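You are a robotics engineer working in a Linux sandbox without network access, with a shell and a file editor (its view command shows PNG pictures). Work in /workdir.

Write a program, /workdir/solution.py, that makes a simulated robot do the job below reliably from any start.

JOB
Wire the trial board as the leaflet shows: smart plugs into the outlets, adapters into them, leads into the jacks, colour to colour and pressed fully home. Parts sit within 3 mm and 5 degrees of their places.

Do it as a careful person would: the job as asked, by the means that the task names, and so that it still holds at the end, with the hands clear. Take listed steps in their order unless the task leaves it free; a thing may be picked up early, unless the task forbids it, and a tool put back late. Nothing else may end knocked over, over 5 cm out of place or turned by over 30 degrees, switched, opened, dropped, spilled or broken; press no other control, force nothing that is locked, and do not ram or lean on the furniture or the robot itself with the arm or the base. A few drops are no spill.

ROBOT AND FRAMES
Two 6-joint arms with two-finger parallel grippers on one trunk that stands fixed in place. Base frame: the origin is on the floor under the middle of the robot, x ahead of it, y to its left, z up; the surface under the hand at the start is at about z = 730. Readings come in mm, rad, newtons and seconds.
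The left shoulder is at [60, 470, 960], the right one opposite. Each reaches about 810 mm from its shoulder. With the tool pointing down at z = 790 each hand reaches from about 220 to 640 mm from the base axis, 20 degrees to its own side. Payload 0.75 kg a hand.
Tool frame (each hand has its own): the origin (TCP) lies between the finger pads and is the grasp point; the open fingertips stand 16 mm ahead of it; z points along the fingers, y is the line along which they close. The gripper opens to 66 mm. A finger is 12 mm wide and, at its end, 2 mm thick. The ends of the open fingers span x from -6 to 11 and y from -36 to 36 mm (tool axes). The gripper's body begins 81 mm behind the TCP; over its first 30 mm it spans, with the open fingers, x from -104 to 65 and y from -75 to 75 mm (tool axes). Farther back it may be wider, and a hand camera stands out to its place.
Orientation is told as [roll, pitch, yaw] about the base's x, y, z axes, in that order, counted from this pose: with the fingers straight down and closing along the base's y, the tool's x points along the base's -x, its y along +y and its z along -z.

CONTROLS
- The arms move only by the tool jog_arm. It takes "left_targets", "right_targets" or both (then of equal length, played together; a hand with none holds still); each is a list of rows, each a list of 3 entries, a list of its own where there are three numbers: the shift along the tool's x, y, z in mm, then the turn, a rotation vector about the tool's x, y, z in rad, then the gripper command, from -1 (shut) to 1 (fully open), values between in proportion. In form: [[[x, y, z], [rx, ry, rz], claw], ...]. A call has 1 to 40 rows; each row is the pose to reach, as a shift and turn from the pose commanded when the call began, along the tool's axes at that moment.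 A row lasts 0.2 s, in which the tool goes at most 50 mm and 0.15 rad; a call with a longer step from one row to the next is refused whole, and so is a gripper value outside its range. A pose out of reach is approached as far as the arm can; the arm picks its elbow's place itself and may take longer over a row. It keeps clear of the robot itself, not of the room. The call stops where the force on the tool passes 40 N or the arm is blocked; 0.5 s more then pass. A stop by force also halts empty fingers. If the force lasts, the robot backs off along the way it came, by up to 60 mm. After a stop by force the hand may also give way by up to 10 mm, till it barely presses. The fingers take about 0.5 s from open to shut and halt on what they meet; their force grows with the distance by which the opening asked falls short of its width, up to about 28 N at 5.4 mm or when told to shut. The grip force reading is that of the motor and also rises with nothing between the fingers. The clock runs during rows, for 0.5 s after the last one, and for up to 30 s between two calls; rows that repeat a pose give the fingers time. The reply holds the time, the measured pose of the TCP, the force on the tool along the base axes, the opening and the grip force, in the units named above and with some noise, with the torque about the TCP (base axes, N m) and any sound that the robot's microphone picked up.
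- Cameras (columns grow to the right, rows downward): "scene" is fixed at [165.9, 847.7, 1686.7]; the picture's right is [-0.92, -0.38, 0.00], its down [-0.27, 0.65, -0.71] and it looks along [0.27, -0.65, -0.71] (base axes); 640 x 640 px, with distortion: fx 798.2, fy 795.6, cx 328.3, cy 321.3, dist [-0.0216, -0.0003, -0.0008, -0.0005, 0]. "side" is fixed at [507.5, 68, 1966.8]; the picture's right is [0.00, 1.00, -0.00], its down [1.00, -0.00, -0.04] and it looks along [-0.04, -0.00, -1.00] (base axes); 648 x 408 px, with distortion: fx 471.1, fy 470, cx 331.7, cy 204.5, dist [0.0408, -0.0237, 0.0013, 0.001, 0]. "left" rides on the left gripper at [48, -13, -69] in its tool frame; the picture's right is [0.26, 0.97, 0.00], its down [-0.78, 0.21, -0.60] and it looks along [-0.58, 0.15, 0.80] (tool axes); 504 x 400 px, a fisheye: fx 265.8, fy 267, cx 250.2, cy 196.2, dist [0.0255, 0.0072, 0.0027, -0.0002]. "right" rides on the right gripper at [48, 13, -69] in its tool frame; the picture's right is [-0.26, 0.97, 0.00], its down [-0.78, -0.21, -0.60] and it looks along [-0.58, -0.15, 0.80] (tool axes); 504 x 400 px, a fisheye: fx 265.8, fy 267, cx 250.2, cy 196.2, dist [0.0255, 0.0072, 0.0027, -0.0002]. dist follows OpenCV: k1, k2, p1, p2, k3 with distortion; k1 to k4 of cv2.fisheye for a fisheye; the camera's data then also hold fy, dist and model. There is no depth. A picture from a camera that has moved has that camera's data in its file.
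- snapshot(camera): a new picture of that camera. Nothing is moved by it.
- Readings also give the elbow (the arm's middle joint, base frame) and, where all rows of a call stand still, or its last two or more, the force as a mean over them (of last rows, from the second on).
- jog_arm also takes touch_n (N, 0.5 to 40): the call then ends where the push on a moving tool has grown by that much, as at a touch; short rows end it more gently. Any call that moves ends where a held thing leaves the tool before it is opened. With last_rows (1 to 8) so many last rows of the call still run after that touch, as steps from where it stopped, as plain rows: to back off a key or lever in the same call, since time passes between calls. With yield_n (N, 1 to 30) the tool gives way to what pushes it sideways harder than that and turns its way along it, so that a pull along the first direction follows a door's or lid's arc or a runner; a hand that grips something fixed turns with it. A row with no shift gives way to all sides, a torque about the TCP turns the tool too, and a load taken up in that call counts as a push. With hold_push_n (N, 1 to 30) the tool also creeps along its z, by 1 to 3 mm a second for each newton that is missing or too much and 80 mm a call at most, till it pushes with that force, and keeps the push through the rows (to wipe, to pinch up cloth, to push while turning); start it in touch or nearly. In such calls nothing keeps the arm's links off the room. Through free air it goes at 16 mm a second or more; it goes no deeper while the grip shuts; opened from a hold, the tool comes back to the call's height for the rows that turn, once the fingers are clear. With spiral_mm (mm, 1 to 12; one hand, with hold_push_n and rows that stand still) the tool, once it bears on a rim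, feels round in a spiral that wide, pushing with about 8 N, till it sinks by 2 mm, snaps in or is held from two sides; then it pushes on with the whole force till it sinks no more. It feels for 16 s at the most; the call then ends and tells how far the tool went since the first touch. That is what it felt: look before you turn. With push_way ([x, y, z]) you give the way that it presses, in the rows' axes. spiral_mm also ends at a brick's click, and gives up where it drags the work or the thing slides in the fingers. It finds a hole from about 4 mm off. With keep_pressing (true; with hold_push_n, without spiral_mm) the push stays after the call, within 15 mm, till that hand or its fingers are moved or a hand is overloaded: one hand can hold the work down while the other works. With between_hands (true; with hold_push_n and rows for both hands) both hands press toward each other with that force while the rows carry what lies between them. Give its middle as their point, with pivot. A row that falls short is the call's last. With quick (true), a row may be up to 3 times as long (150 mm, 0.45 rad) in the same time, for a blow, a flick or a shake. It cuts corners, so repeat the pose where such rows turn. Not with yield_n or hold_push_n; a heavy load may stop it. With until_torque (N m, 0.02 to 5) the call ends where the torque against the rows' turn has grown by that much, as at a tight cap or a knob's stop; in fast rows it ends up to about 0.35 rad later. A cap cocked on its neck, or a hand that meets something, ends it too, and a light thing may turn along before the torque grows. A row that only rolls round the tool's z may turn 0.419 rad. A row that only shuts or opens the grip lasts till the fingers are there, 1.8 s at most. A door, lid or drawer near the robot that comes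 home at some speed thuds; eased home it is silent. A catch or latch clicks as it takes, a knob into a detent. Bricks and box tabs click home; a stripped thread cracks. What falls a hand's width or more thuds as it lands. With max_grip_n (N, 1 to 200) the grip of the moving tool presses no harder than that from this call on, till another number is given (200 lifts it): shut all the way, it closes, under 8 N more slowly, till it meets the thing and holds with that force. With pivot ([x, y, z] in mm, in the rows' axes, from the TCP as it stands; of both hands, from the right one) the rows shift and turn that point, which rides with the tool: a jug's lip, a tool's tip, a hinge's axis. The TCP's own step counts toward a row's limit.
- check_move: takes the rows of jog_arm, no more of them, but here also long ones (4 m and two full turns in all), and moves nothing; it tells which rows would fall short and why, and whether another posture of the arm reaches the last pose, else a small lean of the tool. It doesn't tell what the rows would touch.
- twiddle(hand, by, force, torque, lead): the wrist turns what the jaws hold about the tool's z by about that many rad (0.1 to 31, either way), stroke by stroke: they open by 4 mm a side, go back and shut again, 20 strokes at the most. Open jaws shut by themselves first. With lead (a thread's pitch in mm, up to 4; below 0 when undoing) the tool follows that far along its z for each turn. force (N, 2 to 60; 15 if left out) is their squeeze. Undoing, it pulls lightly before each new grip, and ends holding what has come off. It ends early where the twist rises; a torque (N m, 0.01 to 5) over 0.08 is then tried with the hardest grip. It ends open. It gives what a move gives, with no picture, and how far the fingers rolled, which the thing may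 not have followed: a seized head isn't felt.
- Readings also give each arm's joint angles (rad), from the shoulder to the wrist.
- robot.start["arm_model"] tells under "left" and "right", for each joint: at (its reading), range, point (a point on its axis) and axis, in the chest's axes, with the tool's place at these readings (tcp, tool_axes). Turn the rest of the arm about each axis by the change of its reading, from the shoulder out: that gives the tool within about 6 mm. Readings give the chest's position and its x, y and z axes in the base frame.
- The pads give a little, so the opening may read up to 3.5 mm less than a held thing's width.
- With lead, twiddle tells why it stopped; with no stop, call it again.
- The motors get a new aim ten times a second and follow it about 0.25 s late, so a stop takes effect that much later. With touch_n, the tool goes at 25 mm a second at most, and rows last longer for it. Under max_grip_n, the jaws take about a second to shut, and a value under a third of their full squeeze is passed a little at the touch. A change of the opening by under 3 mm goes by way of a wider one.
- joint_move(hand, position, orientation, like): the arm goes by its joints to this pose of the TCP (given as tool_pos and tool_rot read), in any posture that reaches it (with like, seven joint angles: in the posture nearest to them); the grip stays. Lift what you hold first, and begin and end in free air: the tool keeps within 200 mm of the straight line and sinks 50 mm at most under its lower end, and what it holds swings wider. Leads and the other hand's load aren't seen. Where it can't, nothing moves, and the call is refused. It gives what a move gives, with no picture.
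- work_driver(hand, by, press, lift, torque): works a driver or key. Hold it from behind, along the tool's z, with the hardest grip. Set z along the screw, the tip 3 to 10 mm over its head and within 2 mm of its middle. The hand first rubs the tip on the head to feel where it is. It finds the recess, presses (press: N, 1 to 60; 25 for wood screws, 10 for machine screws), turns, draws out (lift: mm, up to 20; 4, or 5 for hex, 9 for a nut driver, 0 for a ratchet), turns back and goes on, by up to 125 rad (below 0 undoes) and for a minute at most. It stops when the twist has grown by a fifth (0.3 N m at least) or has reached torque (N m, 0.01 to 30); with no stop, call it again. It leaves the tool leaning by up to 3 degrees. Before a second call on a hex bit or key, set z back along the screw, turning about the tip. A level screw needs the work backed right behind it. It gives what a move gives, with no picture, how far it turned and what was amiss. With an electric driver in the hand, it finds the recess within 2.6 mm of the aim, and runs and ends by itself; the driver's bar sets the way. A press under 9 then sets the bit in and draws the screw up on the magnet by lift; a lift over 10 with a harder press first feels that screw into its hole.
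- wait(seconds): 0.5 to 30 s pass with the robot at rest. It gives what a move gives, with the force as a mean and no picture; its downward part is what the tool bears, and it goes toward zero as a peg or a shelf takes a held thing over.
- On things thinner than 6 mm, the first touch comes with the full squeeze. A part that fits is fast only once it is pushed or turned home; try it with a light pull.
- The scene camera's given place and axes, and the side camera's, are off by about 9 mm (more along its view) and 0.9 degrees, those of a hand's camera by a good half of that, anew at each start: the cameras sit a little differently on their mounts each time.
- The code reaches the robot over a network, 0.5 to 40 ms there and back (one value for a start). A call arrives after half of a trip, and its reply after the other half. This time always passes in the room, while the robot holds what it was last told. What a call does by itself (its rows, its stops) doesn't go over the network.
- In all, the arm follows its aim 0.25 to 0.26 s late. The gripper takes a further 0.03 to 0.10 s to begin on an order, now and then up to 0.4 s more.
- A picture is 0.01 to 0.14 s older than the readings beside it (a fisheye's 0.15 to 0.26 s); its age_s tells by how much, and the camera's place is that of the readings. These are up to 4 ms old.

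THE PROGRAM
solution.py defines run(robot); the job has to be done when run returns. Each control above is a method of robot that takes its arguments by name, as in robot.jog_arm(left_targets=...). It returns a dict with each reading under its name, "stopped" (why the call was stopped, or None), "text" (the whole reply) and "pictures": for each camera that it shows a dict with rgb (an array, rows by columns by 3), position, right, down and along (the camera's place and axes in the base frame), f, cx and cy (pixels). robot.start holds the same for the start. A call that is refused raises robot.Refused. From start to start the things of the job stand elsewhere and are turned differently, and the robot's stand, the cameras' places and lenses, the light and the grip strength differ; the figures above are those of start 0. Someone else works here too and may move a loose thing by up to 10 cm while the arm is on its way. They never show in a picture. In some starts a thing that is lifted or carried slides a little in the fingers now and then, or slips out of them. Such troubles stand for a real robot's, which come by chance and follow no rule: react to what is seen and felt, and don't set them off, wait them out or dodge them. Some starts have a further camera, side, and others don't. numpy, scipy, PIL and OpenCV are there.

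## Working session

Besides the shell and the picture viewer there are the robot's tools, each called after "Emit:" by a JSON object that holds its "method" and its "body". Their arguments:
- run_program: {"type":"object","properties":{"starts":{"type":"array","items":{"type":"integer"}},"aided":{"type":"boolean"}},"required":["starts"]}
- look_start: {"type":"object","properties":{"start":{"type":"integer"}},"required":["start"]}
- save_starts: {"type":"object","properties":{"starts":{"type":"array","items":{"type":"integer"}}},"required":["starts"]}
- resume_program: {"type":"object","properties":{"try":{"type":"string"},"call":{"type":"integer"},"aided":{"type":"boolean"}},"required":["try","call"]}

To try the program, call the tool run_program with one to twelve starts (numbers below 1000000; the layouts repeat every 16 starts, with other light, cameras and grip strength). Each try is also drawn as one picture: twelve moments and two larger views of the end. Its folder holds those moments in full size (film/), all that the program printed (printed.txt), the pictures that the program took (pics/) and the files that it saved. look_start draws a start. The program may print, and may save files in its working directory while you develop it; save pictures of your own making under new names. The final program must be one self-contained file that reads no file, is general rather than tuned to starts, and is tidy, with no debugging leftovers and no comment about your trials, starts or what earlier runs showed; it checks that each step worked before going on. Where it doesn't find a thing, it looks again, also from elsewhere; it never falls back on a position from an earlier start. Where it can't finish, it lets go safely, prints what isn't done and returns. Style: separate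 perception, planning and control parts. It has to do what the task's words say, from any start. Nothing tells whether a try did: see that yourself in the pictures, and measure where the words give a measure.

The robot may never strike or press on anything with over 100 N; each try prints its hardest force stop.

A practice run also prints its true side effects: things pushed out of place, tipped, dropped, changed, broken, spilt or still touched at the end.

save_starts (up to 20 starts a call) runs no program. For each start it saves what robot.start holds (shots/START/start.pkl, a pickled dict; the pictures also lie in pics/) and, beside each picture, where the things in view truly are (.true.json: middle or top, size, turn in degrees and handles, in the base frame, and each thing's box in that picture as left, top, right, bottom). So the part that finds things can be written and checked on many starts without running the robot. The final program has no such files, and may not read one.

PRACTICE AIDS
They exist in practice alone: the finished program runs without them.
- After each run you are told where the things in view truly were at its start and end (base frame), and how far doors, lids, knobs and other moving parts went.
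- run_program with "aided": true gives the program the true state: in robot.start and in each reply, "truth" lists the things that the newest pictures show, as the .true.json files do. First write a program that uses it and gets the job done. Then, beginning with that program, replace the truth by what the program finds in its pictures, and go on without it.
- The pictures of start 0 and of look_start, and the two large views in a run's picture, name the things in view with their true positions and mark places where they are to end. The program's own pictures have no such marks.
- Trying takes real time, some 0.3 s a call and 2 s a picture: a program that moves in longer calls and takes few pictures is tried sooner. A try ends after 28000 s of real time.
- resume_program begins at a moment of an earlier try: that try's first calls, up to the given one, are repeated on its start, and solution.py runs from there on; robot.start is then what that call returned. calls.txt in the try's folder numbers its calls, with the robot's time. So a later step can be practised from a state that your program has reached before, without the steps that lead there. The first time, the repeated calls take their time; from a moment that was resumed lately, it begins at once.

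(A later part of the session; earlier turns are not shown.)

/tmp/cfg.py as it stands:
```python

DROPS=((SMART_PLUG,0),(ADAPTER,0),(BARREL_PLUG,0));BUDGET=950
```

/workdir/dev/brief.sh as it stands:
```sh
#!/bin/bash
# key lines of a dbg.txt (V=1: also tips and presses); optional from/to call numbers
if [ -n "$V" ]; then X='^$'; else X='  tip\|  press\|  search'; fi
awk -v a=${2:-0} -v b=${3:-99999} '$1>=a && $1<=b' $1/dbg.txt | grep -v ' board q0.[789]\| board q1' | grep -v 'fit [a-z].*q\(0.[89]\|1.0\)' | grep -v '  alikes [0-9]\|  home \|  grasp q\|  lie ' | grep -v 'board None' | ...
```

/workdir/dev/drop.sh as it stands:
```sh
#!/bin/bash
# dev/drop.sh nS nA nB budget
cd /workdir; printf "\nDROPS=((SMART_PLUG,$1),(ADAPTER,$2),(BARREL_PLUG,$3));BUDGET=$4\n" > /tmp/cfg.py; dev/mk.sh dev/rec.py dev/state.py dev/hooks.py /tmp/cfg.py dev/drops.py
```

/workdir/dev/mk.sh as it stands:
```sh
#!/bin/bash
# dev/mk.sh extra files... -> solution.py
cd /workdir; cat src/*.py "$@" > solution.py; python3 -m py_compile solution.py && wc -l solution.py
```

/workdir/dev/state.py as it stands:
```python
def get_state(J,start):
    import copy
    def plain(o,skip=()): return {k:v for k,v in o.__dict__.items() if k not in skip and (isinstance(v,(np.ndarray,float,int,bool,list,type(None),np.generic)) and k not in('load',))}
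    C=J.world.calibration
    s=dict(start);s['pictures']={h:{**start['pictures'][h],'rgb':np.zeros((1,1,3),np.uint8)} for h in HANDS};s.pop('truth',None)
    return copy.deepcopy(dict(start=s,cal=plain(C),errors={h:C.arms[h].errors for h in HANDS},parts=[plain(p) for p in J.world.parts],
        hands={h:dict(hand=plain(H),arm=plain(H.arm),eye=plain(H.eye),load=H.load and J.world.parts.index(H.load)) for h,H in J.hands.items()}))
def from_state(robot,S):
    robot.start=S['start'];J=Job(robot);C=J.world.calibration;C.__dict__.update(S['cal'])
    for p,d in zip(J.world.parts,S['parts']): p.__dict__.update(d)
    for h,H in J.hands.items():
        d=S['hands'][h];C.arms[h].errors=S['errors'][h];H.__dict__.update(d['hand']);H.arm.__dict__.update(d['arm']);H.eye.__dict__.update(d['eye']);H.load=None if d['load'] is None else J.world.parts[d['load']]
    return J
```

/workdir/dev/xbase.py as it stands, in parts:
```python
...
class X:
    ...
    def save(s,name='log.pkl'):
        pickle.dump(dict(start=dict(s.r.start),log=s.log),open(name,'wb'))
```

Emit:
{"method": "run_program", "body": {"starts": [140,141,142,143,144,145,146,147,148,149,150,151]}}

```text
start 140: the program ran to its end; ended at 625 s after 398 calls; force stops 0; side effects: none; picture: runs/024_start140/film.png
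truly, at the start (base frame, mm): green smart plug middle [386.0, -303.0, 762.0], turned -54.0 degrees; red smart plug middle [427.0, -359.0, 762.0], turned -54.0 degrees; blue smart plug middle [344.0, -246.0, 762.0], turned -54.0 degrees; green adapter middle [587.0, 359.0, 760.0], turned -84.0 degrees; red adapter middle [595.0, 275.0, 760.0], turned -84.0 degrees; blue adapter middle [603.0, 190.0, 760.0], turned -84.0 degrees; green barrel plug middle [305.0, 332.0, 736.0], turned -84.0 degrees; red barrel plug middle [313.0, 247.0, 736.0], turned -84.0 degrees; blue barrel plug middle [322.0, 162.0, 736.0], turned -84.0 degrees; blue adapter lead middle [455.0, 175.0, 735.0]; red adapter lead middle [447.0, 260.0, 735.0]; green adapter lead middle [439.0, 344.0, 735.0]; smart plug holder middle [390.0, -300.0, 740.0], turned -54.0 degrees; adapter holder middle [608.0, 276.0, 740.0], turned -84.0 degrees
truly, at the end (base frame, mm): green smart plug middle [500.0, 95.0, 781.0], turned -90.0 degrees; red smart plug middle [500.0, 30.0, 781.0], turned -90.0 degrees; blue smart plug middle [500.0, -35.0, 781.0], turned -90.0 degrees; green adapter middle [492.0, 95.0, 816.0], turned -90.0 degrees; red adapter middle [492.0, 30.0, 816.0], turned -90.0 degrees; blue adapter middle [492.0, -35.0, 816.0], turned -90.0 degrees; green barrel plug middle [486.0, -144.0, 772.0], turned 90.0 degrees; red barrel plug middle [486.0, -194.0, 772.0], turned 90.0 degrees; blue barrel plug middle [486.0, -94.0, 772.0], turned 90.0 degrees; smart plug holder middle [390.0, -300.0, 740.0], turned -54.0 degrees; adapter holder middle [608.0, 276.0, 740.0], turned -84.0 degrees; red adapter lead middle [429.0, -87.0, 770.0]; blue adapter lead middle [419.0, -57.0, 756.0]
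Done: all nine plugs are seated.

start 141: the program ran to its end; ended at 727 s after 440 calls; force stops 0; side effects: none; picture: runs/024_start141/film.png
truly, at the start (base frame, mm): green smart plug middle [470.0, -373.0, 762.0], turned -97.0 degrees; red smart plug middle [462.0, -443.0, 762.0], turned -97.0 degrees; blue smart plug middle [479.0, -304.0, 762.0], turned -97.0 degrees; green adapter middle [675.0, 436.0, 760.0], turned -84.0 degrees; red adapter middle [684.0, 351.0, 760.0], turned -84.0 degrees; blue adapter middle [693.0, 267.0, 760.0], turned -84.0 degrees; green barrel plug middle [393.0, 405.0, 736.0], turned -84.0 degrees; red barrel plug middle [402.0, 321.0, 736.0], turned -84.0 degrees; blue barrel plug middle [411.0, 236.0, 736.0], turned -84.0 degrees; smart plug holder middle [475.0, -374.0, 740.0], turned -97.0 degrees
truly, at the end (base frame, mm): green smart plug middle [500.0, 95.0, 781.0], turned -90.0 degrees; red smart plug middle [500.0, 30.0, 781.0], turned -90.0 degrees; blue smart plug middle [500.0, -35.0, 781.0], turned -90.0 degrees; green adapter middle [492.0, 95.0, 816.0], turned -90.0 degrees; red adapter middle [492.0, 30.0, 816.0], turned -90.0 degrees; blue adapter middle [492.0, -35.0, 816.0], turned -90.0 degrees; green barrel plug middle [486.0, -144.0, 772.0], turned 90.0 degrees; red barrel plug middle [486.0, -194.0, 772.0], turned 90.0 degrees; blue barrel plug middle [486.0, -94.0, 772.0], turned 90.0 degrees; smart plug holder middle [476.0, -374.0, 740.0], turned -97.0 degrees; red adapter lead middle [435.0, -88.0, 765.0]; adapter holder middle [691.0, 351.0, 740.0], turned -80.0 degrees; blue adapter lead middle [422.0, -56.0, 756.0]
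the green smart plug is not to be seen in the hand
Done: all nine plugs are seated.

start 142: the program ran to its end; ended at 715 s after 442 calls; force stops 1, the hardest at 40 N; side effects: none; picture: runs/024_start142/film.png
truly, at the start (base frame, mm): green smart plug middle [559.0, -352.0, 762.0], turned -123.0 degrees; red smart plug middle [521.0, -411.0, 762.0], turned -123.0 degrees; blue smart plug middle [597.0, -294.0, 762.0], turned -123.0 degrees; green adapter middle [644.0, 384.0, 760.0], turned -95.0 degrees; red adapter middle [638.0, 299.0, 760.0], turned -95.0 degrees; blue adapter middle [631.0, 215.0, 760.0], turned -95.0 degrees; green barrel plug middle [362.0, 406.0, 736.0], turned -95.0 degrees; red barrel plug middle [355.0, 322.0, 736.0], turned -95.0 degrees; blue barrel plug middle [348.0, 237.0, 736.0], turned -95.0 degrees; blue adapter lead middle [482.0, 226.0, 735.0]; red adapter lead middle [489.0, 311.0, 735.0]; green adapter lead middle [496.0, 395.0, 735.0]; adapter holder middle [650.0, 298.0, 740.0], turned -95.0 degrees
truly, at the end (base frame, mm): green smart plug middle [500.0, 95.0, 781.0], turned -90.0 degrees; red smart plug middle [500.0, 30.0, 781.0], turned -90.0 degrees; blue smart plug middle [500.0, -35.0, 781.0], turned -90.0 degrees; green adapter middle [492.0, 95.0, 816.0], turned -90.0 degrees; red adapter middle [492.0, 30.0, 816.0], turned -90.0 degrees; blue adapter middle [492.0, -35.0, 816.0], turned -90.0 degrees; green barrel plug middle [486.0, -144.0, 771.0], turned 89.0 degrees; red barrel plug middle [486.0, -194.0, 772.0], turned 90.0 degrees; blue barrel plug middle [486.0, -94.0, 772.0], turned 90.0 degrees; smart plug holder middle [563.0, -355.0, 740.0], turned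 -123.0 degrees; red adapter lead middle [428.0, -88.0, 770.0]; adapter holder middle [650.0, 298.0, 740.0], turned -95.0 degrees; blue adapter lead middle [418.0, -57.0, 757.0]
stopped in row 4 (right hand): the force on the tool passed its limit at 40 N (the readings are from after the stop); the commanded pose is now the measured one
Done: all nine plugs are seated.

start 143: the program ran to its end; ended at 795 s after 488 calls; force stops 0; side effects: none; picture: runs/024_start143/film.png
truly, at the start (base frame, mm): green smart plug middle [393.0, -275.0, 762.0], turned -64.0 degrees; red smart plug middle [423.0, -338.0, 762.0], turned -64.0 degrees; blue smart plug middle [363.0, -212.0, 762.0], turned -64.0 degrees; green adapter middle [705.0, 369.0, 760.0], turned -94.0 degrees; red adapter middle [699.0, 284.0, 760.0], turned -94.0 degrees; blue adapter middle [693.0, 199.0, 760.0], turned -94.0 degrees; green barrel plug middle [422.0, 388.0, 736.0], turned -94.0 degrees; red barrel plug middle [416.0, 304.0, 736.0], turned -94.0 degrees; blue barrel plug middle [410.0, 219.0, 736.0], turned -94.0 degrees; smart plug holder middle [397.0, -273.0, 740.0], turned -64.0 degrees
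truly, at the end (base frame, mm): green smart plug middle [500.0, 95.0, 781.0], turned -90.0 degrees; red smart plug middle [500.0, 30.0, 781.0], turned -90.0 degrees; blue smart plug middle [500.0, -35.0, 781.0], turned -90.0 degrees; green adapter middle [492.0, 95.0, 816.0], turned -90.0 degrees; red adapter middle [492.0, 30.0, 816.0], turned -90.0 degrees; blue adapter middle [492.0, -35.0, 816.0], turned -90.0 degrees; green barrel plug middle [486.0, -144.0, 772.0], turned 91.0 degrees; red barrel plug middle [486.0, -194.0, 772.0], turned 90.0 degrees; blue barrel plug middle [486.0, -94.0, 772.0], turned 90.0 degrees; smart plug holder middle [397.0, -273.0, 740.0], turned -64.0 degrees; red adapter lead middle [428.0, -89.0, 771.0]; blue adapter lead middle [418.0, -55.0, 758.0]
the fingers did not close on the green barrel plug
Done: all nine plugs are seated.

start 144: the program ran to its end; ended at 728 s after 458 calls; force stops 0; side effects: none; picture: runs/024_start144/film.png
truly, at the start (base frame, mm): green smart plug middle [631.0, -290.0, 762.0], turned -107.0 degrees; red smart plug middle [611.0, -357.0, 762.0], turned -107.0 degrees; blue smart plug middle [651.0, -223.0, 762.0], turned -107.0 degrees; green adapter middle [656.0, 321.0, 760.0], turned -102.0 degrees; red adapter middle [637.0, 238.0, 760.0], turned -102.0 degrees; blue adapter middle [619.0, 155.0, 760.0], turned -102.0 degrees; green barrel plug middle [379.0, 382.0, 736.0], turned -102.0 degrees; red barrel plug middle [361.0, 299.0, 736.0], turned -102.0 degrees; blue barrel plug middle [343.0, 216.0, 736.0], turned -102.0 degrees; blue adapter lead middle [474.0, 187.0, 735.0]
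truly, at the end (base frame, mm): green smart plug middle [500.0, 95.0, 781.0], turned -90.0 degrees; red smart plug middle [500.0, 30.0, 781.0], turned -90.0 degrees; blue smart plug middle [500.0, -35.0, 781.0], turned -90.0 degrees; green adapter middle [492.0, 95.0, 816.0], turned -90.0 degrees; red adapter middle [492.0, 30.0, 816.0], turned -90.0 degrees; blue adapter middle [492.0, -36.0, 816.0], turned -90.0 degrees; green barrel plug middle [486.0, -144.0, 771.0], turned 89.0 degrees; red barrel plug middle [486.0, -194.0, 772.0], turned 90.0 degrees; blue barrel plug middle [486.0, -94.0, 772.0], turned 90.0 degrees; red adapter lead middle [428.0, -89.0, 771.0]; smart plug holder middle [637.0, -292.0, 740.0], turned -107.0 degrees; adapter holder middle [650.0, 236.0, 740.0], turned -102.0 degrees; blue adapter lead middle [419.0, -58.0, 757.0]
Done: all nine plugs are seated.

start 145: the program ran to its end; ended at 840 s after 530 calls; force stops 1, the hardest at 40 N; side effects: none; picture: runs/024_start145/film.png
truly, at the start (base frame, mm): green smart plug middle [597.0, -281.0, 762.0], turned -59.0 degrees; red smart plug middle [634.0, -341.0, 762.0], turned -59.0 degrees; blue smart plug middle [561.0, -222.0, 762.0], turned -59.0 degrees; green adapter middle [661.0, 411.0, 760.0], turned -90.0 degrees; red adapter middle [660.0, 326.0, 760.0], turned -90.0 degrees; blue adapter middle [660.0, 241.0, 760.0], turned -90.0 degrees; green barrel plug middle [377.0, 412.0, 736.0], turned -90.0 degrees; red barrel plug middle [377.0, 327.0, 736.0], turned -90.0 degrees; blue barrel plug middle [377.0, 242.0, 736.0], turned -90.0 degrees; red adapter lead middle [510.0, 327.0, 736.0]; green adapter lead middle [512.0, 411.0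, 735.0]; blue adapter lead middle [531.0, 288.0, 736.0]; adapter holder middle [673.0, 326.0, 740.0], turned -90.0 degrees; smart plug holder middle [601.0, -279.0, 740.0], turned -59.0 degrees
truly, at the end (base frame, mm): green smart plug middle [500.0, 195.0, 781.0], turned -90.0 degrees; red smart plug middle [499.0, 130.0, 781.0], turned -90.0 degrees; blue smart plug middle [500.0, 65.0, 781.0], turned -90.0 degrees; green adapter middle [492.0, 195.0, 816.0], turned -90.0 degrees; red adapter middle [491.0, 130.0, 816.0], turned -90.0 degrees; blue adapter middle [492.0, 65.0, 816.0], turned -90.0 degrees; green barrel plug middle [483.0, -44.0, 772.0], turned 89.0 degrees; red barrel plug middle [486.0, -94.0, 772.0], turned -90.0 degrees; blue barrel plug middle [485.0, 6.0, 771.0], turned 27.0 degrees; smart plug holder middle [601.0, -279.0, 740.0], turned -58.0 degrees; green adapter lead middle [416.0, 72.0, 773.0]; adapter holder middle [673.0, 326.0, 740.0], turned -90.0 degrees; blue adapter lead middle [417.0, 49.0, 758.0]
stopped in row 10 (left hand): the held thing left the tool; the commanded pose is now the measured one
the red barrel plug has moved
stopped in row 4 (right hand): the force on the tool passed its limit at 40 N (the readings are from after the stop); the commanded pose is now the measured one
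Done: all nine plugs are seated.

start 146: the program ran to its end; ended at 738 s after 465 calls; force stops 0; side effects: none; picture: runs/024_start146/film.png
truly, at the start (base frame, mm): green smart plug middle [565.0, -417.0, 762.0], turned -83.0 degrees; red smart plug middle [573.0, -486.0, 762.0], turned -83.0 degrees; blue smart plug middle [557.0, -347.0, 762.0], turned -83.0 degrees; green adapter middle [669.0, 281.0, 760.0], turned -92.0 degrees; red adapter middle [665.0, 196.0, 760.0], turned -92.0 degrees; blue adapter middle [662.0, 111.0, 760.0], turned -92.0 degrees; green barrel plug middle [386.0, 293.0, 736.0], turned -92.0 degrees; red barrel plug middle [382.0, 208.0, 736.0], turned -92.0 degrees; blue barrel plug middle [379.0, 123.0, 736.0], turned -92.0 degrees
truly, at the end (base frame, mm): green smart plug middle [500.0, 95.0, 781.0], turned -90.0 degrees; red smart plug middle [500.0, 30.0, 781.0], turned -90.0 degrees; blue smart plug middle [500.0, -35.0, 781.0], turned -90.0 degrees; green adapter middle [492.0, 95.0, 816.0], turned -90.0 degrees; red adapter middle [492.0, 30.0, 816.0], turned -90.0 degrees; blue adapter middle [491.0, -35.0, 816.0], turned -90.0 degrees; green barrel plug middle [486.0, -144.0, 771.0], turned 90.0 degrees; red barrel plug middle [486.0, -194.0, 772.0], turned 90.0 degrees; blue barrel plug middle [486.0, -94.0, 771.0], turned -177.0 degrees; smart plug holder middle [570.0, -416.0, 740.0], turned -83.0 degrees; red adapter lead middle [431.0, -88.0, 770.0]; blue adapter lead middle [407.0, -46.0, 756.0]
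Done: all nine plugs are seated.

start 147: the program ran to its end; ended at 737 s after 438 calls; force stops 0; side effects: none; picture: runs/024_start147/film.png
truly, at the start (base frame, mm): green smart plug middle [532.0, -394.0, 762.0], turned -87.0 degrees; red smart plug middle [536.0, -463.0, 762.0], turned -87.0 degrees; blue smart plug middle [528.0, -324.0, 762.0], turned -87.0 degrees; green adapter middle [703.0, 450.0, 760.0], turned -70.0 degrees; red adapter middle [731.0, 370.0, 760.0], turned -70.0 degrees; blue adapter middle [760.0, 290.0, 760.0], turned -70.0 degrees; green barrel plug middle [436.0, 355.0, 736.0], turned -70.0 degrees; red barrel plug middle [464.0, 275.0, 736.0], turned -70.0 degrees; blue barrel plug middle [493.0, 195.0, 736.0], turned -70.0 degrees
truly, at the end (base frame, mm): green smart plug middle [500.0, 95.0, 781.0], turned -90.0 degrees; red smart plug middle [500.0, 30.0, 781.0], turned -90.0 degrees; blue smart plug middle [500.0, -35.0, 781.0], turned -90.0 degrees; green adapter middle [492.0, 95.0, 816.0], turned -90.0 degrees; red adapter middle [491.0, 30.0, 816.0], turned -90.0 degrees; blue adapter middle [492.0, -35.0, 816.0], turned -90.0 degrees; green barrel plug middle [486.0, -144.0, 771.0], turned -91.0 degrees; red barrel plug middle [486.0, -194.0, 772.0], turned 89.0 degrees; blue barrel plug middle [486.0, -94.0, 772.0], turned 90.0 degrees; smart plug holder middle [537.0, -393.0, 740.0], turned -87.0 degrees; red adapter lead middle [428.0, -86.0, 768.0]; blue adapter lead middle [421.0, -59.0, 757.0]
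the green smart plug is not to be seen in the hand
Done: all nine plugs are seated.

start 148: the program ran to its end; ended at 731 s after 466 calls; force stops 0; side effects: none; picture: runs/024_start148/film.png
truly, at the start (base frame, mm): green smart plug middle [611.0, -352.0, 762.0], turned -60.0 degrees; red smart plug middle [647.0, -412.0, 762.0], turned -60.0 degrees; blue smart plug middle [576.0, -292.0, 762.0], turned -60.0 degrees; green adapter middle [626.0, 337.0, 760.0], turned -97.0 degrees; red adapter middle [616.0, 252.0, 760.0], turned -97.0 degrees; blue adapter middle [605.0, 168.0, 760.0], turned -97.0 degrees; green barrel plug middle [345.0, 372.0, 736.0], turned -97.0 degrees; red barrel plug middle [335.0, 287.0, 736.0], turned -97.0 degrees; blue barrel plug middle [324.0, 203.0, 736.0], turned -97.0 degrees; blue adapter lead middle [458.0, 186.0, 735.0]; red adapter lead middle [468.0, 270.0, 735.0]; green adapter lead middle [479.0, 355.0, 735.0]; adapter holder middle [628.0, 251.0, 740.0], turned -97.0 degrees
truly, at the end (base frame, mm): green smart plug middle [500.0, 95.0, 781.0], turned -90.0 degrees; red smart plug middle [500.0, 30.0, 781.0], turned -90.0 degrees; blue smart plug middle [500.0, -35.0, 781.0], turned -90.0 degrees; green adapter middle [492.0, 95.0, 816.0], turned -90.0 degrees; red adapter middle [492.0, 31.0, 816.0], turned -90.0 degrees; blue adapter middle [492.0, -35.0, 816.0], turned -90.0 degrees; green barrel plug middle [486.0, -144.0, 772.0], turned 90.0 degrees; red barrel plug middle [486.0, -194.0, 772.0], turned 90.0 degrees; blue barrel plug middle [486.0, -94.0, 772.0], turned 90.0 degrees; smart plug holder middle [614.0, -350.0, 740.0], turned -60.0 degrees; adapter holder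 middle [628.0, 251.0, 740.0], turned -97.0 degrees; red adapter lead middle [428.0, -88.0, 771.0]; blue adapter lead middle [419.0, -58.0, 757.0]
Done: all nine plugs are seated.

start 149: the program ran to its end; ended at 670 s after 433 calls; force stops 0; side effects: none; picture: runs/024_start149/film.png
truly, at the start (base frame, mm): green smart plug middle [406.0, -350.0, 762.0], turned -82.0 degrees; red smart plug middle [416.0, -420.0, 762.0], turned -82.0 degrees; blue smart plug middle [397.0, -281.0, 762.0], turned -82.0 degrees; green adapter middle [661.0, 344.0, 760.0], turned -94.0 degrees; red adapter middle [656.0, 259.0, 760.0], turned -94.0 degrees; blue adapter middle [650.0, 175.0, 760.0], turned -94.0 degrees; green barrel plug middle [379.0, 363.0, 736.0], turned -94.0 degrees; red barrel plug middle [373.0, 278.0, 736.0], turned -94.0 degrees; blue barrel plug middle [368.0, 193.0, 736.0], turned -94.0 degrees; smart plug holder middle [411.0, -350.0, 740.0], turned -82.0 degrees; blue adapter lead middle [502.0, 184.0, 735.0]
truly, at the end (base frame, mm): green smart plug middle [500.0, 95.0, 781.0], turned -90.0 degrees; red smart plug middle [500.0, 30.0, 781.0], turned -90.0 degrees; blue smart plug middle [500.0, -35.0, 781.0], turned -90.0 degrees; green adapter middle [492.0, 95.0, 816.0], turned -90.0 degrees; red adapter middle [492.0, 30.0, 816.0], turned -90.0 degrees; blue adapter middle [492.0, -34.0, 816.0], turned -90.0 degrees; green barrel plug middle [486.0, -144.0, 772.0], turned 90.0 degrees; red barrel plug middle [486.0, -194.0, 772.0], turned 90.0 degrees; blue barrel plug middle [486.0, -94.0, 772.0], turned 90.0 degrees; smart plug holder middle [410.0, -350.0, 740.0], turned -82.0 degrees; red adapter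 lead middle [429.0, -88.0, 771.0]; adapter holder middle [668.0, 258.0, 740.0], turned -94.0 degrees; blue adapter lead middle [422.0, -57.0, 756.0]
Done: all nine plugs are seated.

start 150: the program ran to its end; ended at 711 s after 436 calls; force stops 0; side effects: none; picture: runs/024_start150/film.png
truly, at the start (base frame, mm): green smart plug middle [588.0, -373.0, 762.0], turned -72.0 degrees; red smart plug middle [610.0, -439.0, 762.0], turned -72.0 degrees; blue smart plug middle [566.0, -306.0, 762.0], turned -72.0 degrees; green adapter middle [651.0, 334.0, 760.0], turned -101.0 degrees; red adapter middle [634.0, 250.0, 760.0], turned -101.0 degrees; blue adapter middle [618.0, 167.0, 760.0], turned -101.0 degrees; green barrel plug middle [373.0, 389.0, 736.0], turned -101.0 degrees; red barrel plug middle [357.0, 305.0, 736.0], turned -101.0 degrees; blue barrel plug middle [340.0, 222.0, 736.0], turned -101.0 degrees; blue adapter lead middle [472.0, 195.0, 735.0]; red adapter lead middle [488.0, 279.0, 735.0]; green adapter lead middle [505.0, 362.0, 735.0]; adapter holder middle [647.0, 248.0, 740.0], turned -101.0 degrees
truly, at the end (base frame, mm): green smart plug middle [500.0, 95.0, 781.0], turned -90.0 degrees; red smart plug middle [500.0, 30.0, 781.0], turned -90.0 degrees; blue smart plug middle [500.0, -35.0, 781.0], turned -90.0 degrees; green adapter middle [492.0, 95.0, 816.0], turned -90.0 degrees; red adapter middle [492.0, 30.0, 816.0], turned -90.0 degrees; blue adapter middle [492.0, -35.0, 816.0], turned -91.0 degrees; green barrel plug middle [486.0, -144.0, 772.0], turned 90.0 degrees; red barrel plug middle [486.0, -194.0, 772.0], turned 90.0 degrees; blue barrel plug middle [486.0, -94.0, 772.0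], turned 90.0 degrees; smart plug holder middle [593.0, -371.0, 740.0], turned -72.0 degrees; red adapter lead middle [427.0, -89.0, 771.0]; adapter holder middle [647.0, 248.0, 740.0], turned -101.0 degrees; blue adapter lead middle [418.0, -57.0, 757.0]
Done: all nine plugs are seated.

start 151: the program ran to its end; ended at 757 s after 482 calls; force stops 0; side effects: none; picture: runs/024_start151/film.png
truly, at the start (base frame, mm): green smart plug middle [372.0, -369.0, 762.0], turned -104.0 degrees; red smart plug middle [355.0, -437.0, 762.0], turned -104.0 degrees; blue smart plug middle [388.0, -301.0, 762.0], turned -104.0 degrees; green adapter middle [670.0, 450.0, 760.0], turned -68.0 degrees; red adapter middle [703.0, 371.0, 760.0], turned -68.0 degrees; blue adapter middle [735.0, 293.0, 760.0], turned -68.0 degrees; green barrel plug middle [408.0, 342.0, 736.0], turned -68.0 degrees; red barrel plug middle [441.0, 263.0, 736.0], turned -68.0 degrees; blue barrel plug middle [473.0, 184.0, 736.0], turned -68.0 degrees; smart plug holder middle [377.0, -370.0, 740.0], turned -104.0 degrees; leaflet middle [730.0, -191.0, 863.0], turned -105.0 degrees
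truly, at the end (base frame, mm): green smart plug middle [500.0, 95.0, 781.0], turned -90.0 degrees; red smart plug middle [500.0, 30.0, 781.0], turned -90.0 degrees; blue smart plug middle [500.0, -35.0, 781.0], turned -90.0 degrees; green adapter middle [492.0, 95.0, 816.0], turned -90.0 degrees; red adapter middle [492.0, 30.0, 816.0], turned -90.0 degrees; blue adapter middle [492.0, -35.0, 816.0], turned -90.0 degrees; green barrel plug middle [486.0, -144.0, 772.0], turned -91.0 degrees; red barrel plug middle [486.0, -194.0, 772.0], turned 90.0 degrees; blue barrel plug middle [486.0, -94.0, 772.0], turned 90.0 degrees; smart plug holder middle [377.0, -370.0, 740.0], turned -104.0 degrees; red adapter lead middle [428.0, -87.0, 769.0]; blue adapter lead middle [419.0, -58.0, 757.0]
Done: all nine plugs are seated.
```

```bash
cd /workdir; cat runs/024_start145/printed.txt; tail -75 runs/024_start145/calls.txt | awk '{printf "%s %s %s | ", $1,$2,substr($4,1,4)}'; echo; ls runs/024_start145/pics | tail -40 | tr '\n' ' '; cat dev/replay.py | head -40; cat dev/rec.py
```

```text
stopped in row 10 (left hand): the held thing left the tool; the commanded pose is now the measured one
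the red barrel plug has moved
stopped in row 4 (right hand): the force on the tool passed its limit at 40 N (the readings are from after the stop); the commanded pose is now the measured one
Done: all nine plugs are seated.
456 728.3 jog_ | 457 728.4 snap | 458 734.8 jog_ | 459 734.8 snap | 460 736.8 jog_ | 461 738.9 jog_ | 462 738.9 snap | 463 741.0 jog_ | 464 742.3 jog_ | 465 744.2 jog_ | 466 744.2 snap | 467 753.0 jog_ | 468 754.8 jog_ | 469 754.8 snap | 470 757.1 jog_ | 471 758.9 jog_ | 472 760.8 jog_ | 473 760.8 snap | 474 766.7 jog_ | 475 771.8 jog_ | 476 771.8 snap | 477 773.9 jog_ | 478 776.0 jog_ | 479 776.0 snap | 480 778.1 jog_ | 481 779.5 jog_ | 482 781.4 jog_ | 483 781.4 snap | 484 785.8 jog_ | 485 785.8 snap | 486 787.5 jog_ | 487 789.0 jog_ | 488 790.5 jog_ | 489 790.5 snap | 490 792.4 jog_ | 491 794.4 jog_ | 492 796.3 jog_ | 493 796.3 snap | 494 798.4 jog_ | 495 798.4 snap | 496 800.1 jog_ | 497 800.1 snap | 498 801.8 jog_ | 499 801.8 snap | 500 804.3 jog_ | 501 805.7 jog_ | 502 807.6 jog_ | 503 807.6 snap | 504 809.0 jog_ | 505 809.0 snap | 506 810.9 jog_ | 507 812.8 jog_ | 508 812.9 snap | 509 814.9 jog_ | 510 816.2 jog_ | 511 816.3 snap | 512 816.4 snap | 513 817.7 jog_ | 514 817.7 snap | 515 819.2 jog_ | 516 819.2 snap | 517 820.7 jog_ | 518 820.7 snap | 519 823.2 jog_ | 520 824.5 jog_ | 521 826.4 jog_ | 522 826.4 snap | 523 827.6 jog_ | 524 827.7 snap | 525 829.5 jog_ | 526 829.5 snap | 527 833.7 jog_ | 528 836.6 jog_ | 529 836.6 snap | 530 840.2 jog_ | 
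529_right.json 529_right.png 533_right.json 533_right.png 535_right.json 535_right.png 539_right.json 539_right.png 543_right.json 543_right.png 545_right.json 545_right.png 547_right.json 547_right.png 549_right.json 549_right.png 554_right.json 554_right.png 556_right.json 556_right.png 559_right.json 559_right.png 562_right.json 562_right.png 563_right.json 563_right.png 565_right.json 565_right.png 567_right.json 567_right.png 569_right.json 569_right.png 573_right.json 573_right.png 575_right.json 575_right.png 577_right.json 577_right.png 580_left.json 580_left.png # usage: exec after setting RUN, STOP; leaves job J at that call (needs the same solution.py as the run's)
import sys,pickle,os,traceback
class Stop(BaseException): pass
class Player:
    class Refused(Exception): pass
    def __init__(s,run,stop):
        L=pickle.load(open(run+'/log.pkl','rb'));s.start=L['start'];s.calls=[e for e in L['log'] if e['name']!='note'];s.n=0;s.stop=stop
    def __getattr__(s,name):
        def g(**kw):
            if s.n>=s.stop: raise Stop()
            e=s.calls[s.n];s.n+=1
            assert e['name']==name,(s.n,e['name'],name)
            return e['reply']
        return g
import pickle as _pickle, time as _time
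class Recorder:
    def __init__(s,robot):
        s._r=robot;s.start=robot.start;s.Refused=robot.Refused;s.log=[];s.tag='';s.probe=lambda:None
    def __getattr__(s,name):
        f=getattr(s._r,name)
        def g(**kw):
            r=f(**kw);s.log.append(dict(name=name,tag=s.tag,kw=kw,reply=dict(r)));return r
        return g
    def note(s,**kw): s.log.append(dict(name='note',tag=s.tag,**kw))
    def save(s): _pickle.dump(dict(start=dict(s.start),log=s.log),open('log.pkl','wb'))
def toolT(p,pitch=0,yaw=0,roll=0):
    return pose(rot_exp(EZ*yaw*DEG)@rot_exp(-EY*pitch*DEG)@rot_exp(EX*roll*DEG)@TOOL_DOWN,p)
```

View /workdir/runs/024_start145/film.png

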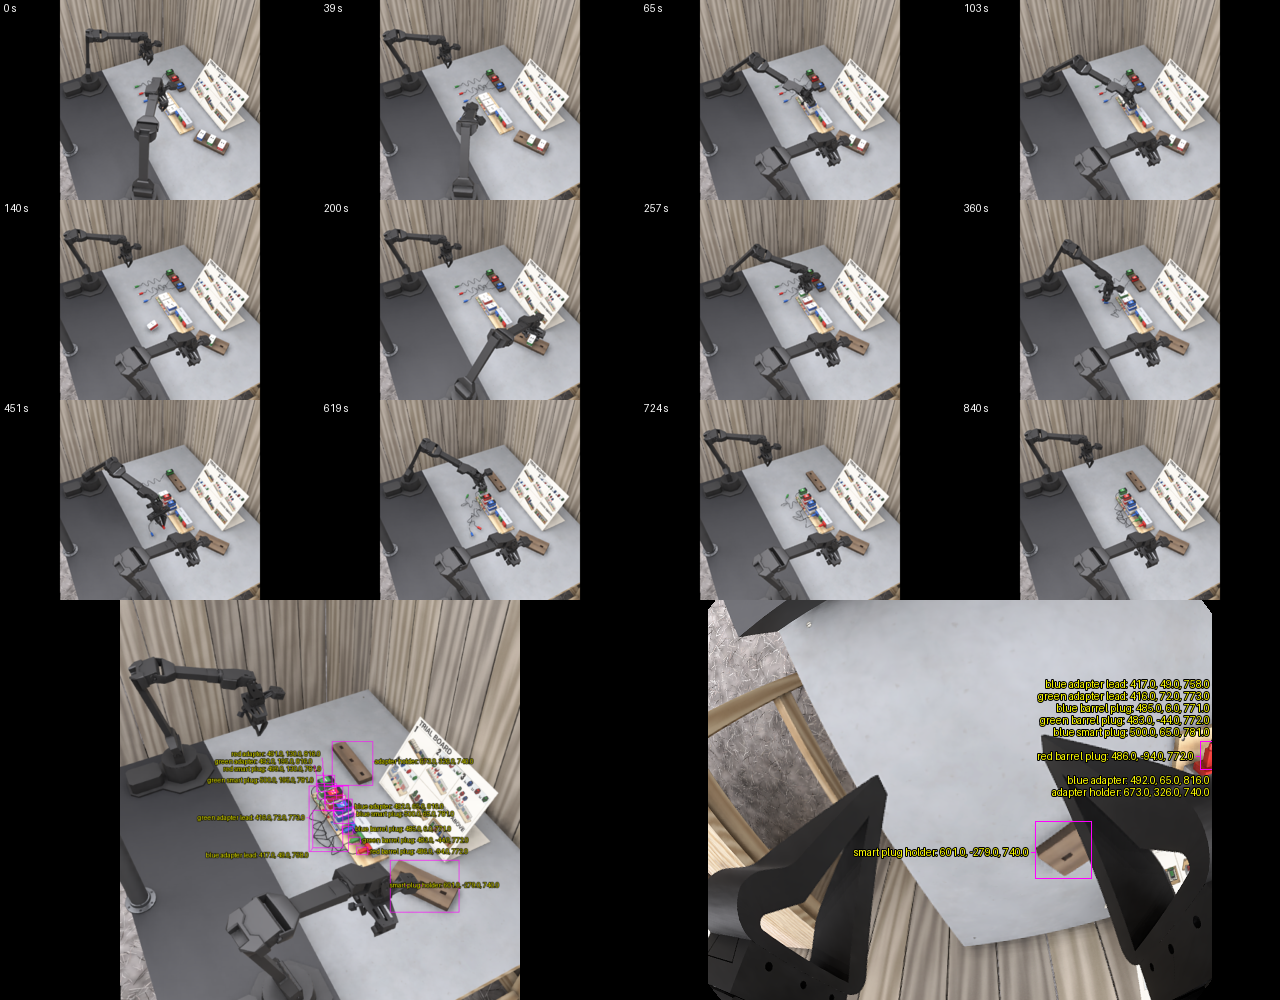

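```bash
cd /workdir; python3 - <<'P'
from PIL import Image,ImageDraw
import glob
fs=sorted(glob.glob('runs/024_start145/pics/*.png'))[-15:]
print(fs)
W=Image.new('RGB',(5*360,3*300))
for i,f in enumerate(fs):
    im=Image.open(f).crop((130,120,370,320)).resize((360,300),Image.LANCZOS);ImageDraw.Draw(im).text((3,3),f[-13:],fill='yellow');W.paste(im,(i%5*360,i//5*300))
W.save('v/a.png')
P
```

```text
['runs/024_start145/pics/545_right.png', 'runs/024_start145/pics/547_right.png', 'runs/024_start145/pics/549_right.png', 'runs/024_start145/pics/554_right.png', 'runs/024_start145/pics/556_right.png', 'runs/024_start145/pics/559_right.png', 'runs/024_start145/pics/562_right.png', 'runs/024_start145/pics/563_right.png', 'runs/024_start145/pics/565_right.png', 'runs/024_start145/pics/567_right.png', 'runs/024_start145/pics/569_right.png', 'runs/024_start145/pics/573_right.png', 'runs/024_start145/pics/575_right.png', 'runs/024_start145/pics/577_right.png', 'runs/024_start145/pics/580_left.png']
```

View /workdir/v/a.png

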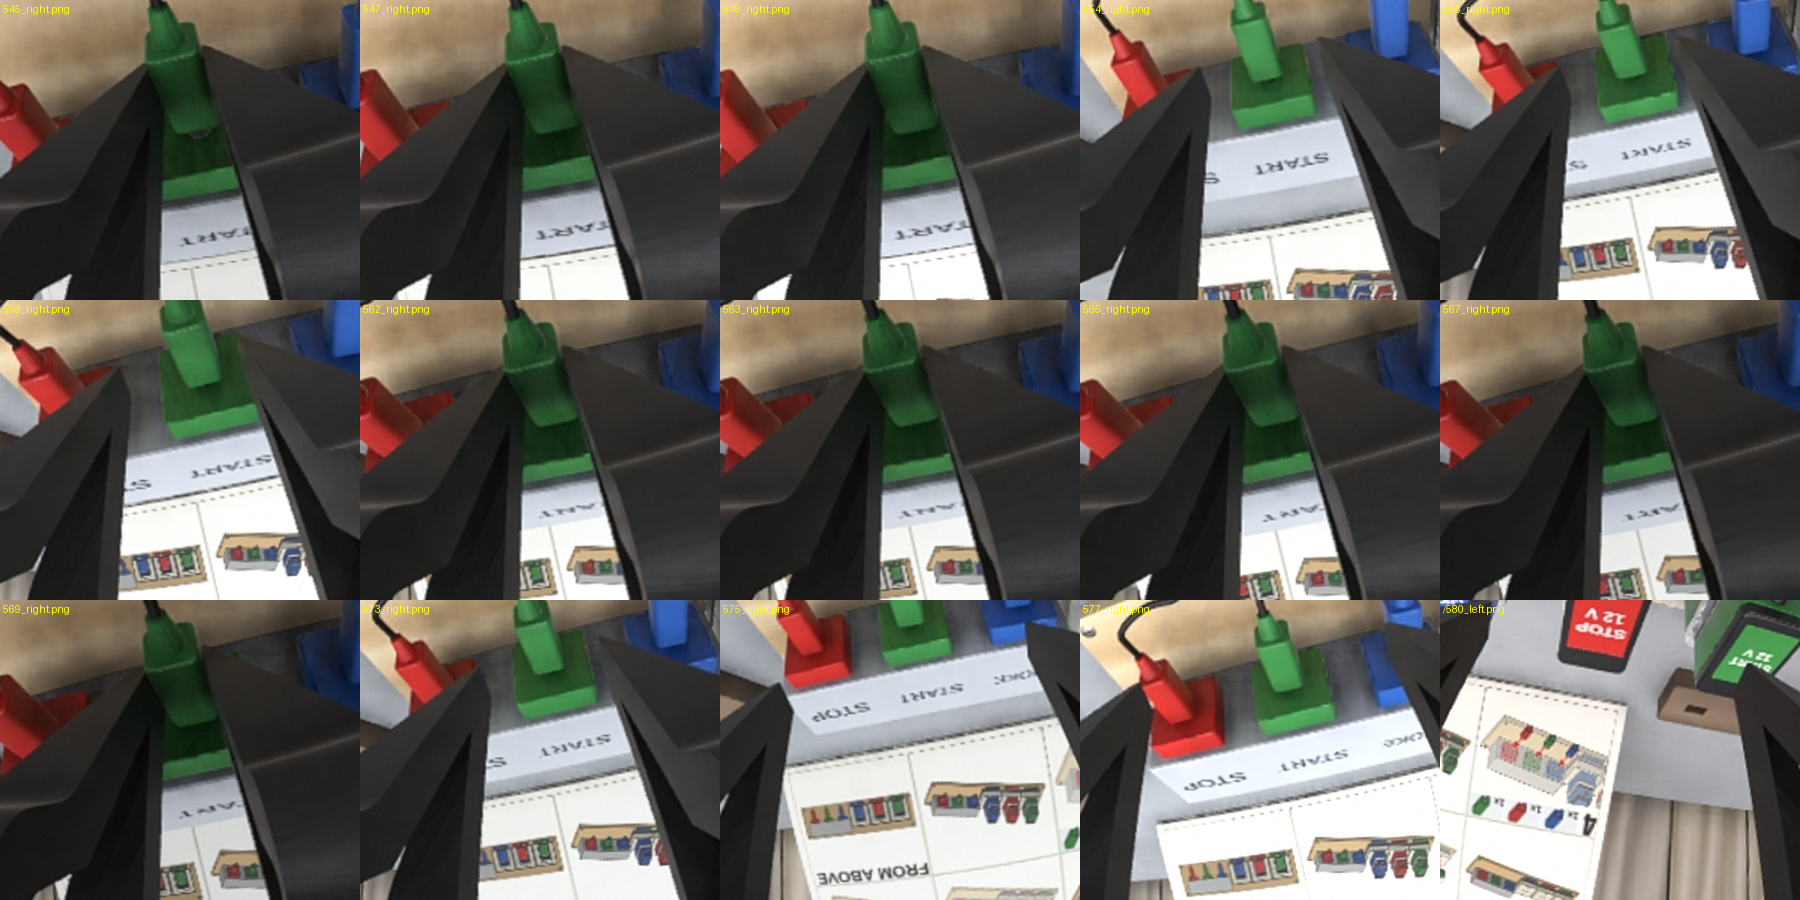

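```bash
cd /workdir; cat dev/drops.py; dev/drop.sh 0 0 0 950; cat dev/lib.py | head -60
```

```text
_run=run
class _Budget(BaseException): pass
def run(robot):
    rng=np.random.default_rng(int(abs(np.sum(robot.start['left_tool_pos'])+np.sum(robot.start['right_force']))*1000))
    robot=Recorder(robot);_hooks(robot)
    todo={}
    for kind,n in DROPS:
        for c in rng.permutation(COLOURS)[:n]: todo["%s %s"%(c,kind.name)]=int(rng.integers(1,3))
    log('DROPS',todo)
    travel=Hand.travel
    def tr(s,tool,pace=35.):
        if len([e for e in robot.log if e['name']!='note'])>BUDGET: raise _Budget()
        if s.load and s.load.name in todo and separation(s.tool,tool)[0]>50:
            todo[s.load.name]-=1
            if todo[s.load.name]==0:
                path=[s.arm.aim]+route(s.model,Obstacles(s.world,leads=True),s.outline(),s.arm.aim,s.angles_for(tool))
                fine=np.concatenate([np.linspace(a,b,int(np.abs(b-a).max()/.05)+2)[1:] for a,b in zip(path,path[1:])])
                s.arm.move(list(fine[:max(1,int(len(fine)*rng.uniform(.25,.9)))]),pace)
                log('DROP',s.load.name,s.tool[:3,3]);s.arm.grip(s.width+14);s.arm.grip(0)
                raise Blocked('dropped')
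        travel(s,tool,pace)
    Hand.travel=tr
    try: _run(robot)
    except _Budget: _print('out of budget')
    finally: robot.save()
2506 solution.py
import sys,pickle,glob,json,time,os
np=__import__('numpy');np.set_printoptions(precision=2,suppress=True,linewidth=170)
for f in sorted(glob.glob('/workdir/src/*.py')): exec(compile(open(f).read(),f,'exec'))
exec(open('/workdir/dev/zoom.py').read())
def overlay(pic,items,s=2,box=None):
    """items: (outline, view)"""
    im=cv2.cvtColor(np.ascontiguousarray(pic['rgb']),cv2.COLOR_RGB2BGR)
    box=box or (0,0,im.shape[1],im.shape[0])
    z=zoom(im,box,s,grid=0)
    for o,view in items:
        if not len(o): continue
        o.search(view,4);g,t=o.match(np.zeros(len(o)),1.5)
        for p,tt in zip(o.origin,t):
            q=(p-box[:2]+.5)*s-.5
            cv2.circle(z,(int(round(q[0]*8)),int(round(q[1]*8))),8,(0,255,255) if tt>.25 else (255,0,255),-1,cv2.LINE_AA,3)
    return z
class FakeRobot:
    def __init__(s,L): s.start=L['start']
def truth_of(L):
    T={}
    def add(t):
        t=t['things'] if isinstance(t,dict) and 'things' in t else t
        for x in t: T[x['name']]=x
    add(L['start'].get('truth',[]))
    for e in L['log']:
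        if 'reply' in e: add(e['reply'].get('truth',[]))
    return T
def pics_of(L):
    last=L['start']
    for e in L['log']:
        if e['name']=='snapshot':
            h=e['kw']['camera']
            if h in HANDS: yield h,e['reply']['pictures'][h],last[h+'_finger_gap'],e
        elif 'reply' in e and 'left_finger_gap' in e['reply']: last=e['reply']
```

Emit:
{"method": "run_program", "body": {"starts": [145]}}

```text
start 145: the program ran to its end; ended at 860 s after 544 calls; force stops 1, the hardest at 40 N; side effects: none; picture: runs/025_start145/film.png
truly, at the start (base frame, mm): green smart plug middle [597.0, -281.0, 762.0], turned -59.0 degrees; red smart plug middle [634.0, -341.0, 762.0], turned -59.0 degrees; blue smart plug middle [561.0, -222.0, 762.0], turned -59.0 degrees; green adapter middle [661.0, 411.0, 760.0], turned -90.0 degrees; red adapter middle [660.0, 326.0, 760.0], turned -90.0 degrees; blue adapter middle [660.0, 241.0, 760.0], turned -90.0 degrees; green barrel plug middle [377.0, 412.0, 736.0], turned -90.0 degrees; red barrel plug middle [377.0, 327.0, 736.0], turned -90.0 degrees; blue barrel plug middle [377.0, 242.0, 736.0], turned -90.0 degrees; red adapter lead middle [510.0, 327.0, 736.0]; green adapter lead middle [512.0, 411.0, 735.0]; blue adapter lead middle [531.0, 288.0, 736.0]; adapter holder middle [673.0, 326.0, 740.0], turned -90.0 degrees; smart plug holder middle [601.0, -279.0, 740.0], turned -59.0 degrees
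truly, at the end (base frame, mm): green smart plug middle [500.0, 195.0, 781.0], turned -90.0 degrees; red smart plug middle [500.0, 130.0, 781.0], turned -90.0 degrees; blue smart plug middle [500.0, 65.0, 781.0], turned -90.0 degrees; green adapter middle [492.0, 195.0, 816.0], turned -90.0 degrees; red adapter middle [492.0, 130.0, 816.0], turned -90.0 degrees; blue adapter middle [492.0, 65.0, 816.0], turned -90.0 degrees; green barrel plug middle [486.0, -44.0, 772.0], turned 90.0 degrees; red barrel plug middle [486.0, -94.0, 772.0], turned -90.0 degrees; blue barrel plug middle [486.0, 6.0, 772.0], turned 90.0 degrees; smart plug holder middle [602.0, -280.0, 740.0], turned -58.0 degrees; green adapter lead middle [422.0, 70.0, 771.0]; adapter holder middle [671.0, 326.0, 740.0], turned -90.0 degrees; blue adapter lead middle [416.0, 64.0, 761.0]
Done: all nine plugs are seated.
```

```bash
cd /workdir; wc -l solution.py; diff -r src bak/src_024 && echo src==024; cat runs/024_start145/pics/573_right.json; echo; V=1 dev/brief.sh runs/025_start145 400 560 | cut -c1-170 | tail -50
```

```text
2506 solution.py
src==024
{"position": [390.6, -32.5, 875.2], "right": [0.3406, 0.9364, 0.0843], "down": [0.5369, -0.2672, 0.8003], "along": [0.7719, -0.2273, -0.5938], "f": 265.8, "cx": 250.2, "cy": 196.2, "fy": 267.0, "dist": [0.0255, 0.0072, 0.0027, -0.0002], "model": "fisheye", "age_s": 0.175}
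423 SEAT greenA [0.1 0 0.7] [-0.3 -0.5 -0.2] seated snapped
423 LOCATE blueB
425 search blue ba q0.97 m44=44 red bar q1.00 m42=42 0s
425 PICK blueB left at [291.9 -63.6 741.] y-93 up[0 -0.1 1.] pitch 23
434 INSERT blueB left gap 11.7 grasp [1. -21.4 -0.3]
436 tip [-0.1 -0.1] d 17.2 rot [-1.7 0.3 -0.1] F [2.2 -3.8 4.2] snaps 6
440 tip [-0.6 -0.1] d 6.1 rot [-1. 0 0.] F [-12.9 17.7 2.2] snaps 6
444 tip [-0.1 1.] d 2.8 rot [-1. 0 -0.1] F [-13.8 18.4 1.8] snaps 6
448 tip [-0.1 0.] d 2.4 rot [-1.1 -0.4 0.2] F [-14.1 19.3 2.4] snaps 6
450 tip [-0.5 -0.5] d -2.8 rot [-1. 1.1 0.1] F [-20.6 24.1 4.] snaps 6
450 press 4
452 tip [-0.7 -0.4] d -7.8 rot [-1. 1. 0.1] F [-13.6 10.8 4.2] snaps 7
452 press 8
454 tip [-1. -2.5] d -8.5 rot [-0.9 0 -0.2] F [-23.1 20.4 0.9] snaps 7
454 press 12
456 tip [-0.7 0.] d -9.2 rot [-0.4 -0.3 -0.3] F [-7. -5.6 -0.1] snaps 7
456 press 0
460 SEAT blueB [-0.1 0 -0.4] [0.4 -0.7 -0.] seated snapped
460 PICK redB right at [358.4 -90.2 739.6] y-99 up[0 0.1 1.] pitch 15
469 INSERT redB right gap 11.9 grasp [-0.3 -14.3 0.1]
471 tip [1.8 -1.6] d 18.9 rot [0.1 0.1 -0.1] F [2.8 3.2 4.9] snaps 0
475 tip [0.7 2.4] d 5.2 rot [0 -0.3 -0.] F [-13.7 -12.3 2.5] snaps 0
479 tip [-0.6 0.4] d 3.9 rot [0.3 -0.6 0.1] F [-14.6 -13.7 1.2] snaps 0
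481 tip [0.2 0.7] d -3.1 rot [-0.1 0.4 -0.1] F [-20.4 -17.1 4.8] snaps 0
481 press 4
483 tip [0.1 0.6] d -7.5 rot [0.1 0.4 -0.4] F [-21.1 -14.6 4.1] snaps 1
483 press 8
485 tip [0.4 0.2] d -8.7 rot [0.3 -0.1 -0.] F [-16.3 -5.8 8.] snaps 1
485 press 12
487 tip [0.6 0.] d -8.6 rot [0.2 -0.4 0.] F [-28.4 -15.6 7.7] snaps 1
487 press 0
491 SEAT redB [-0.8 0 -0.3] [1.6 -0.8 -0.3] seated snapped
491 LOCATE greenB
494 search green b q0.99 m52=52 0s
494 PICK greenB left at [359. 405.1 739.1] y97 up[0 0.6 0.8] pitch 15*
503 PUT_DOWN [332.3 -63.2 736.3] y-80 gap 11.8
509 search green b q1.00 m62=62 0s
509 PICK greenB right at [329.9 -48.8 739.2] y-100 up[0 0.1 1.] pitch 15
519 INSERT greenB right gap 11.7 grasp [-0.3 -14.4 0.2]
521 tip [0.8 1.5] d 19.7 rot [0.2 0.3 -0.1] F [3.4 4.9 4.2] snaps 1
525 tip [0.9 0.2] d 6.2 rot [0.3 -0.1 -0.1] F [-17. -17.6 2.8] snaps 1
529 tip [-0.2 -0.] d 2.0 rot [0.6 -0.1 -0.2] F [-17.1 -16.9 2.5] snaps 1
531 tip [0.1 -0.1] d -3.2 rot [0.1 0.3 -0.1] F [-23.4 -22.2 5.6] snaps 1
531 press 4
533 tip [0.5 -0.] d -8.3 rot [-0.3 0 0.2] F [-23.1 -19.8 6.4] snaps 2
533 press 8
534 PRINT stopped in row 3 (right hand): 40 N 
537 SEAT greenB [-1.3 0 0.] [0.8 -0.2 -0.4] seated snapped
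537 INSPECT 
544 PRINT Done: all nine plugs are seated.
```

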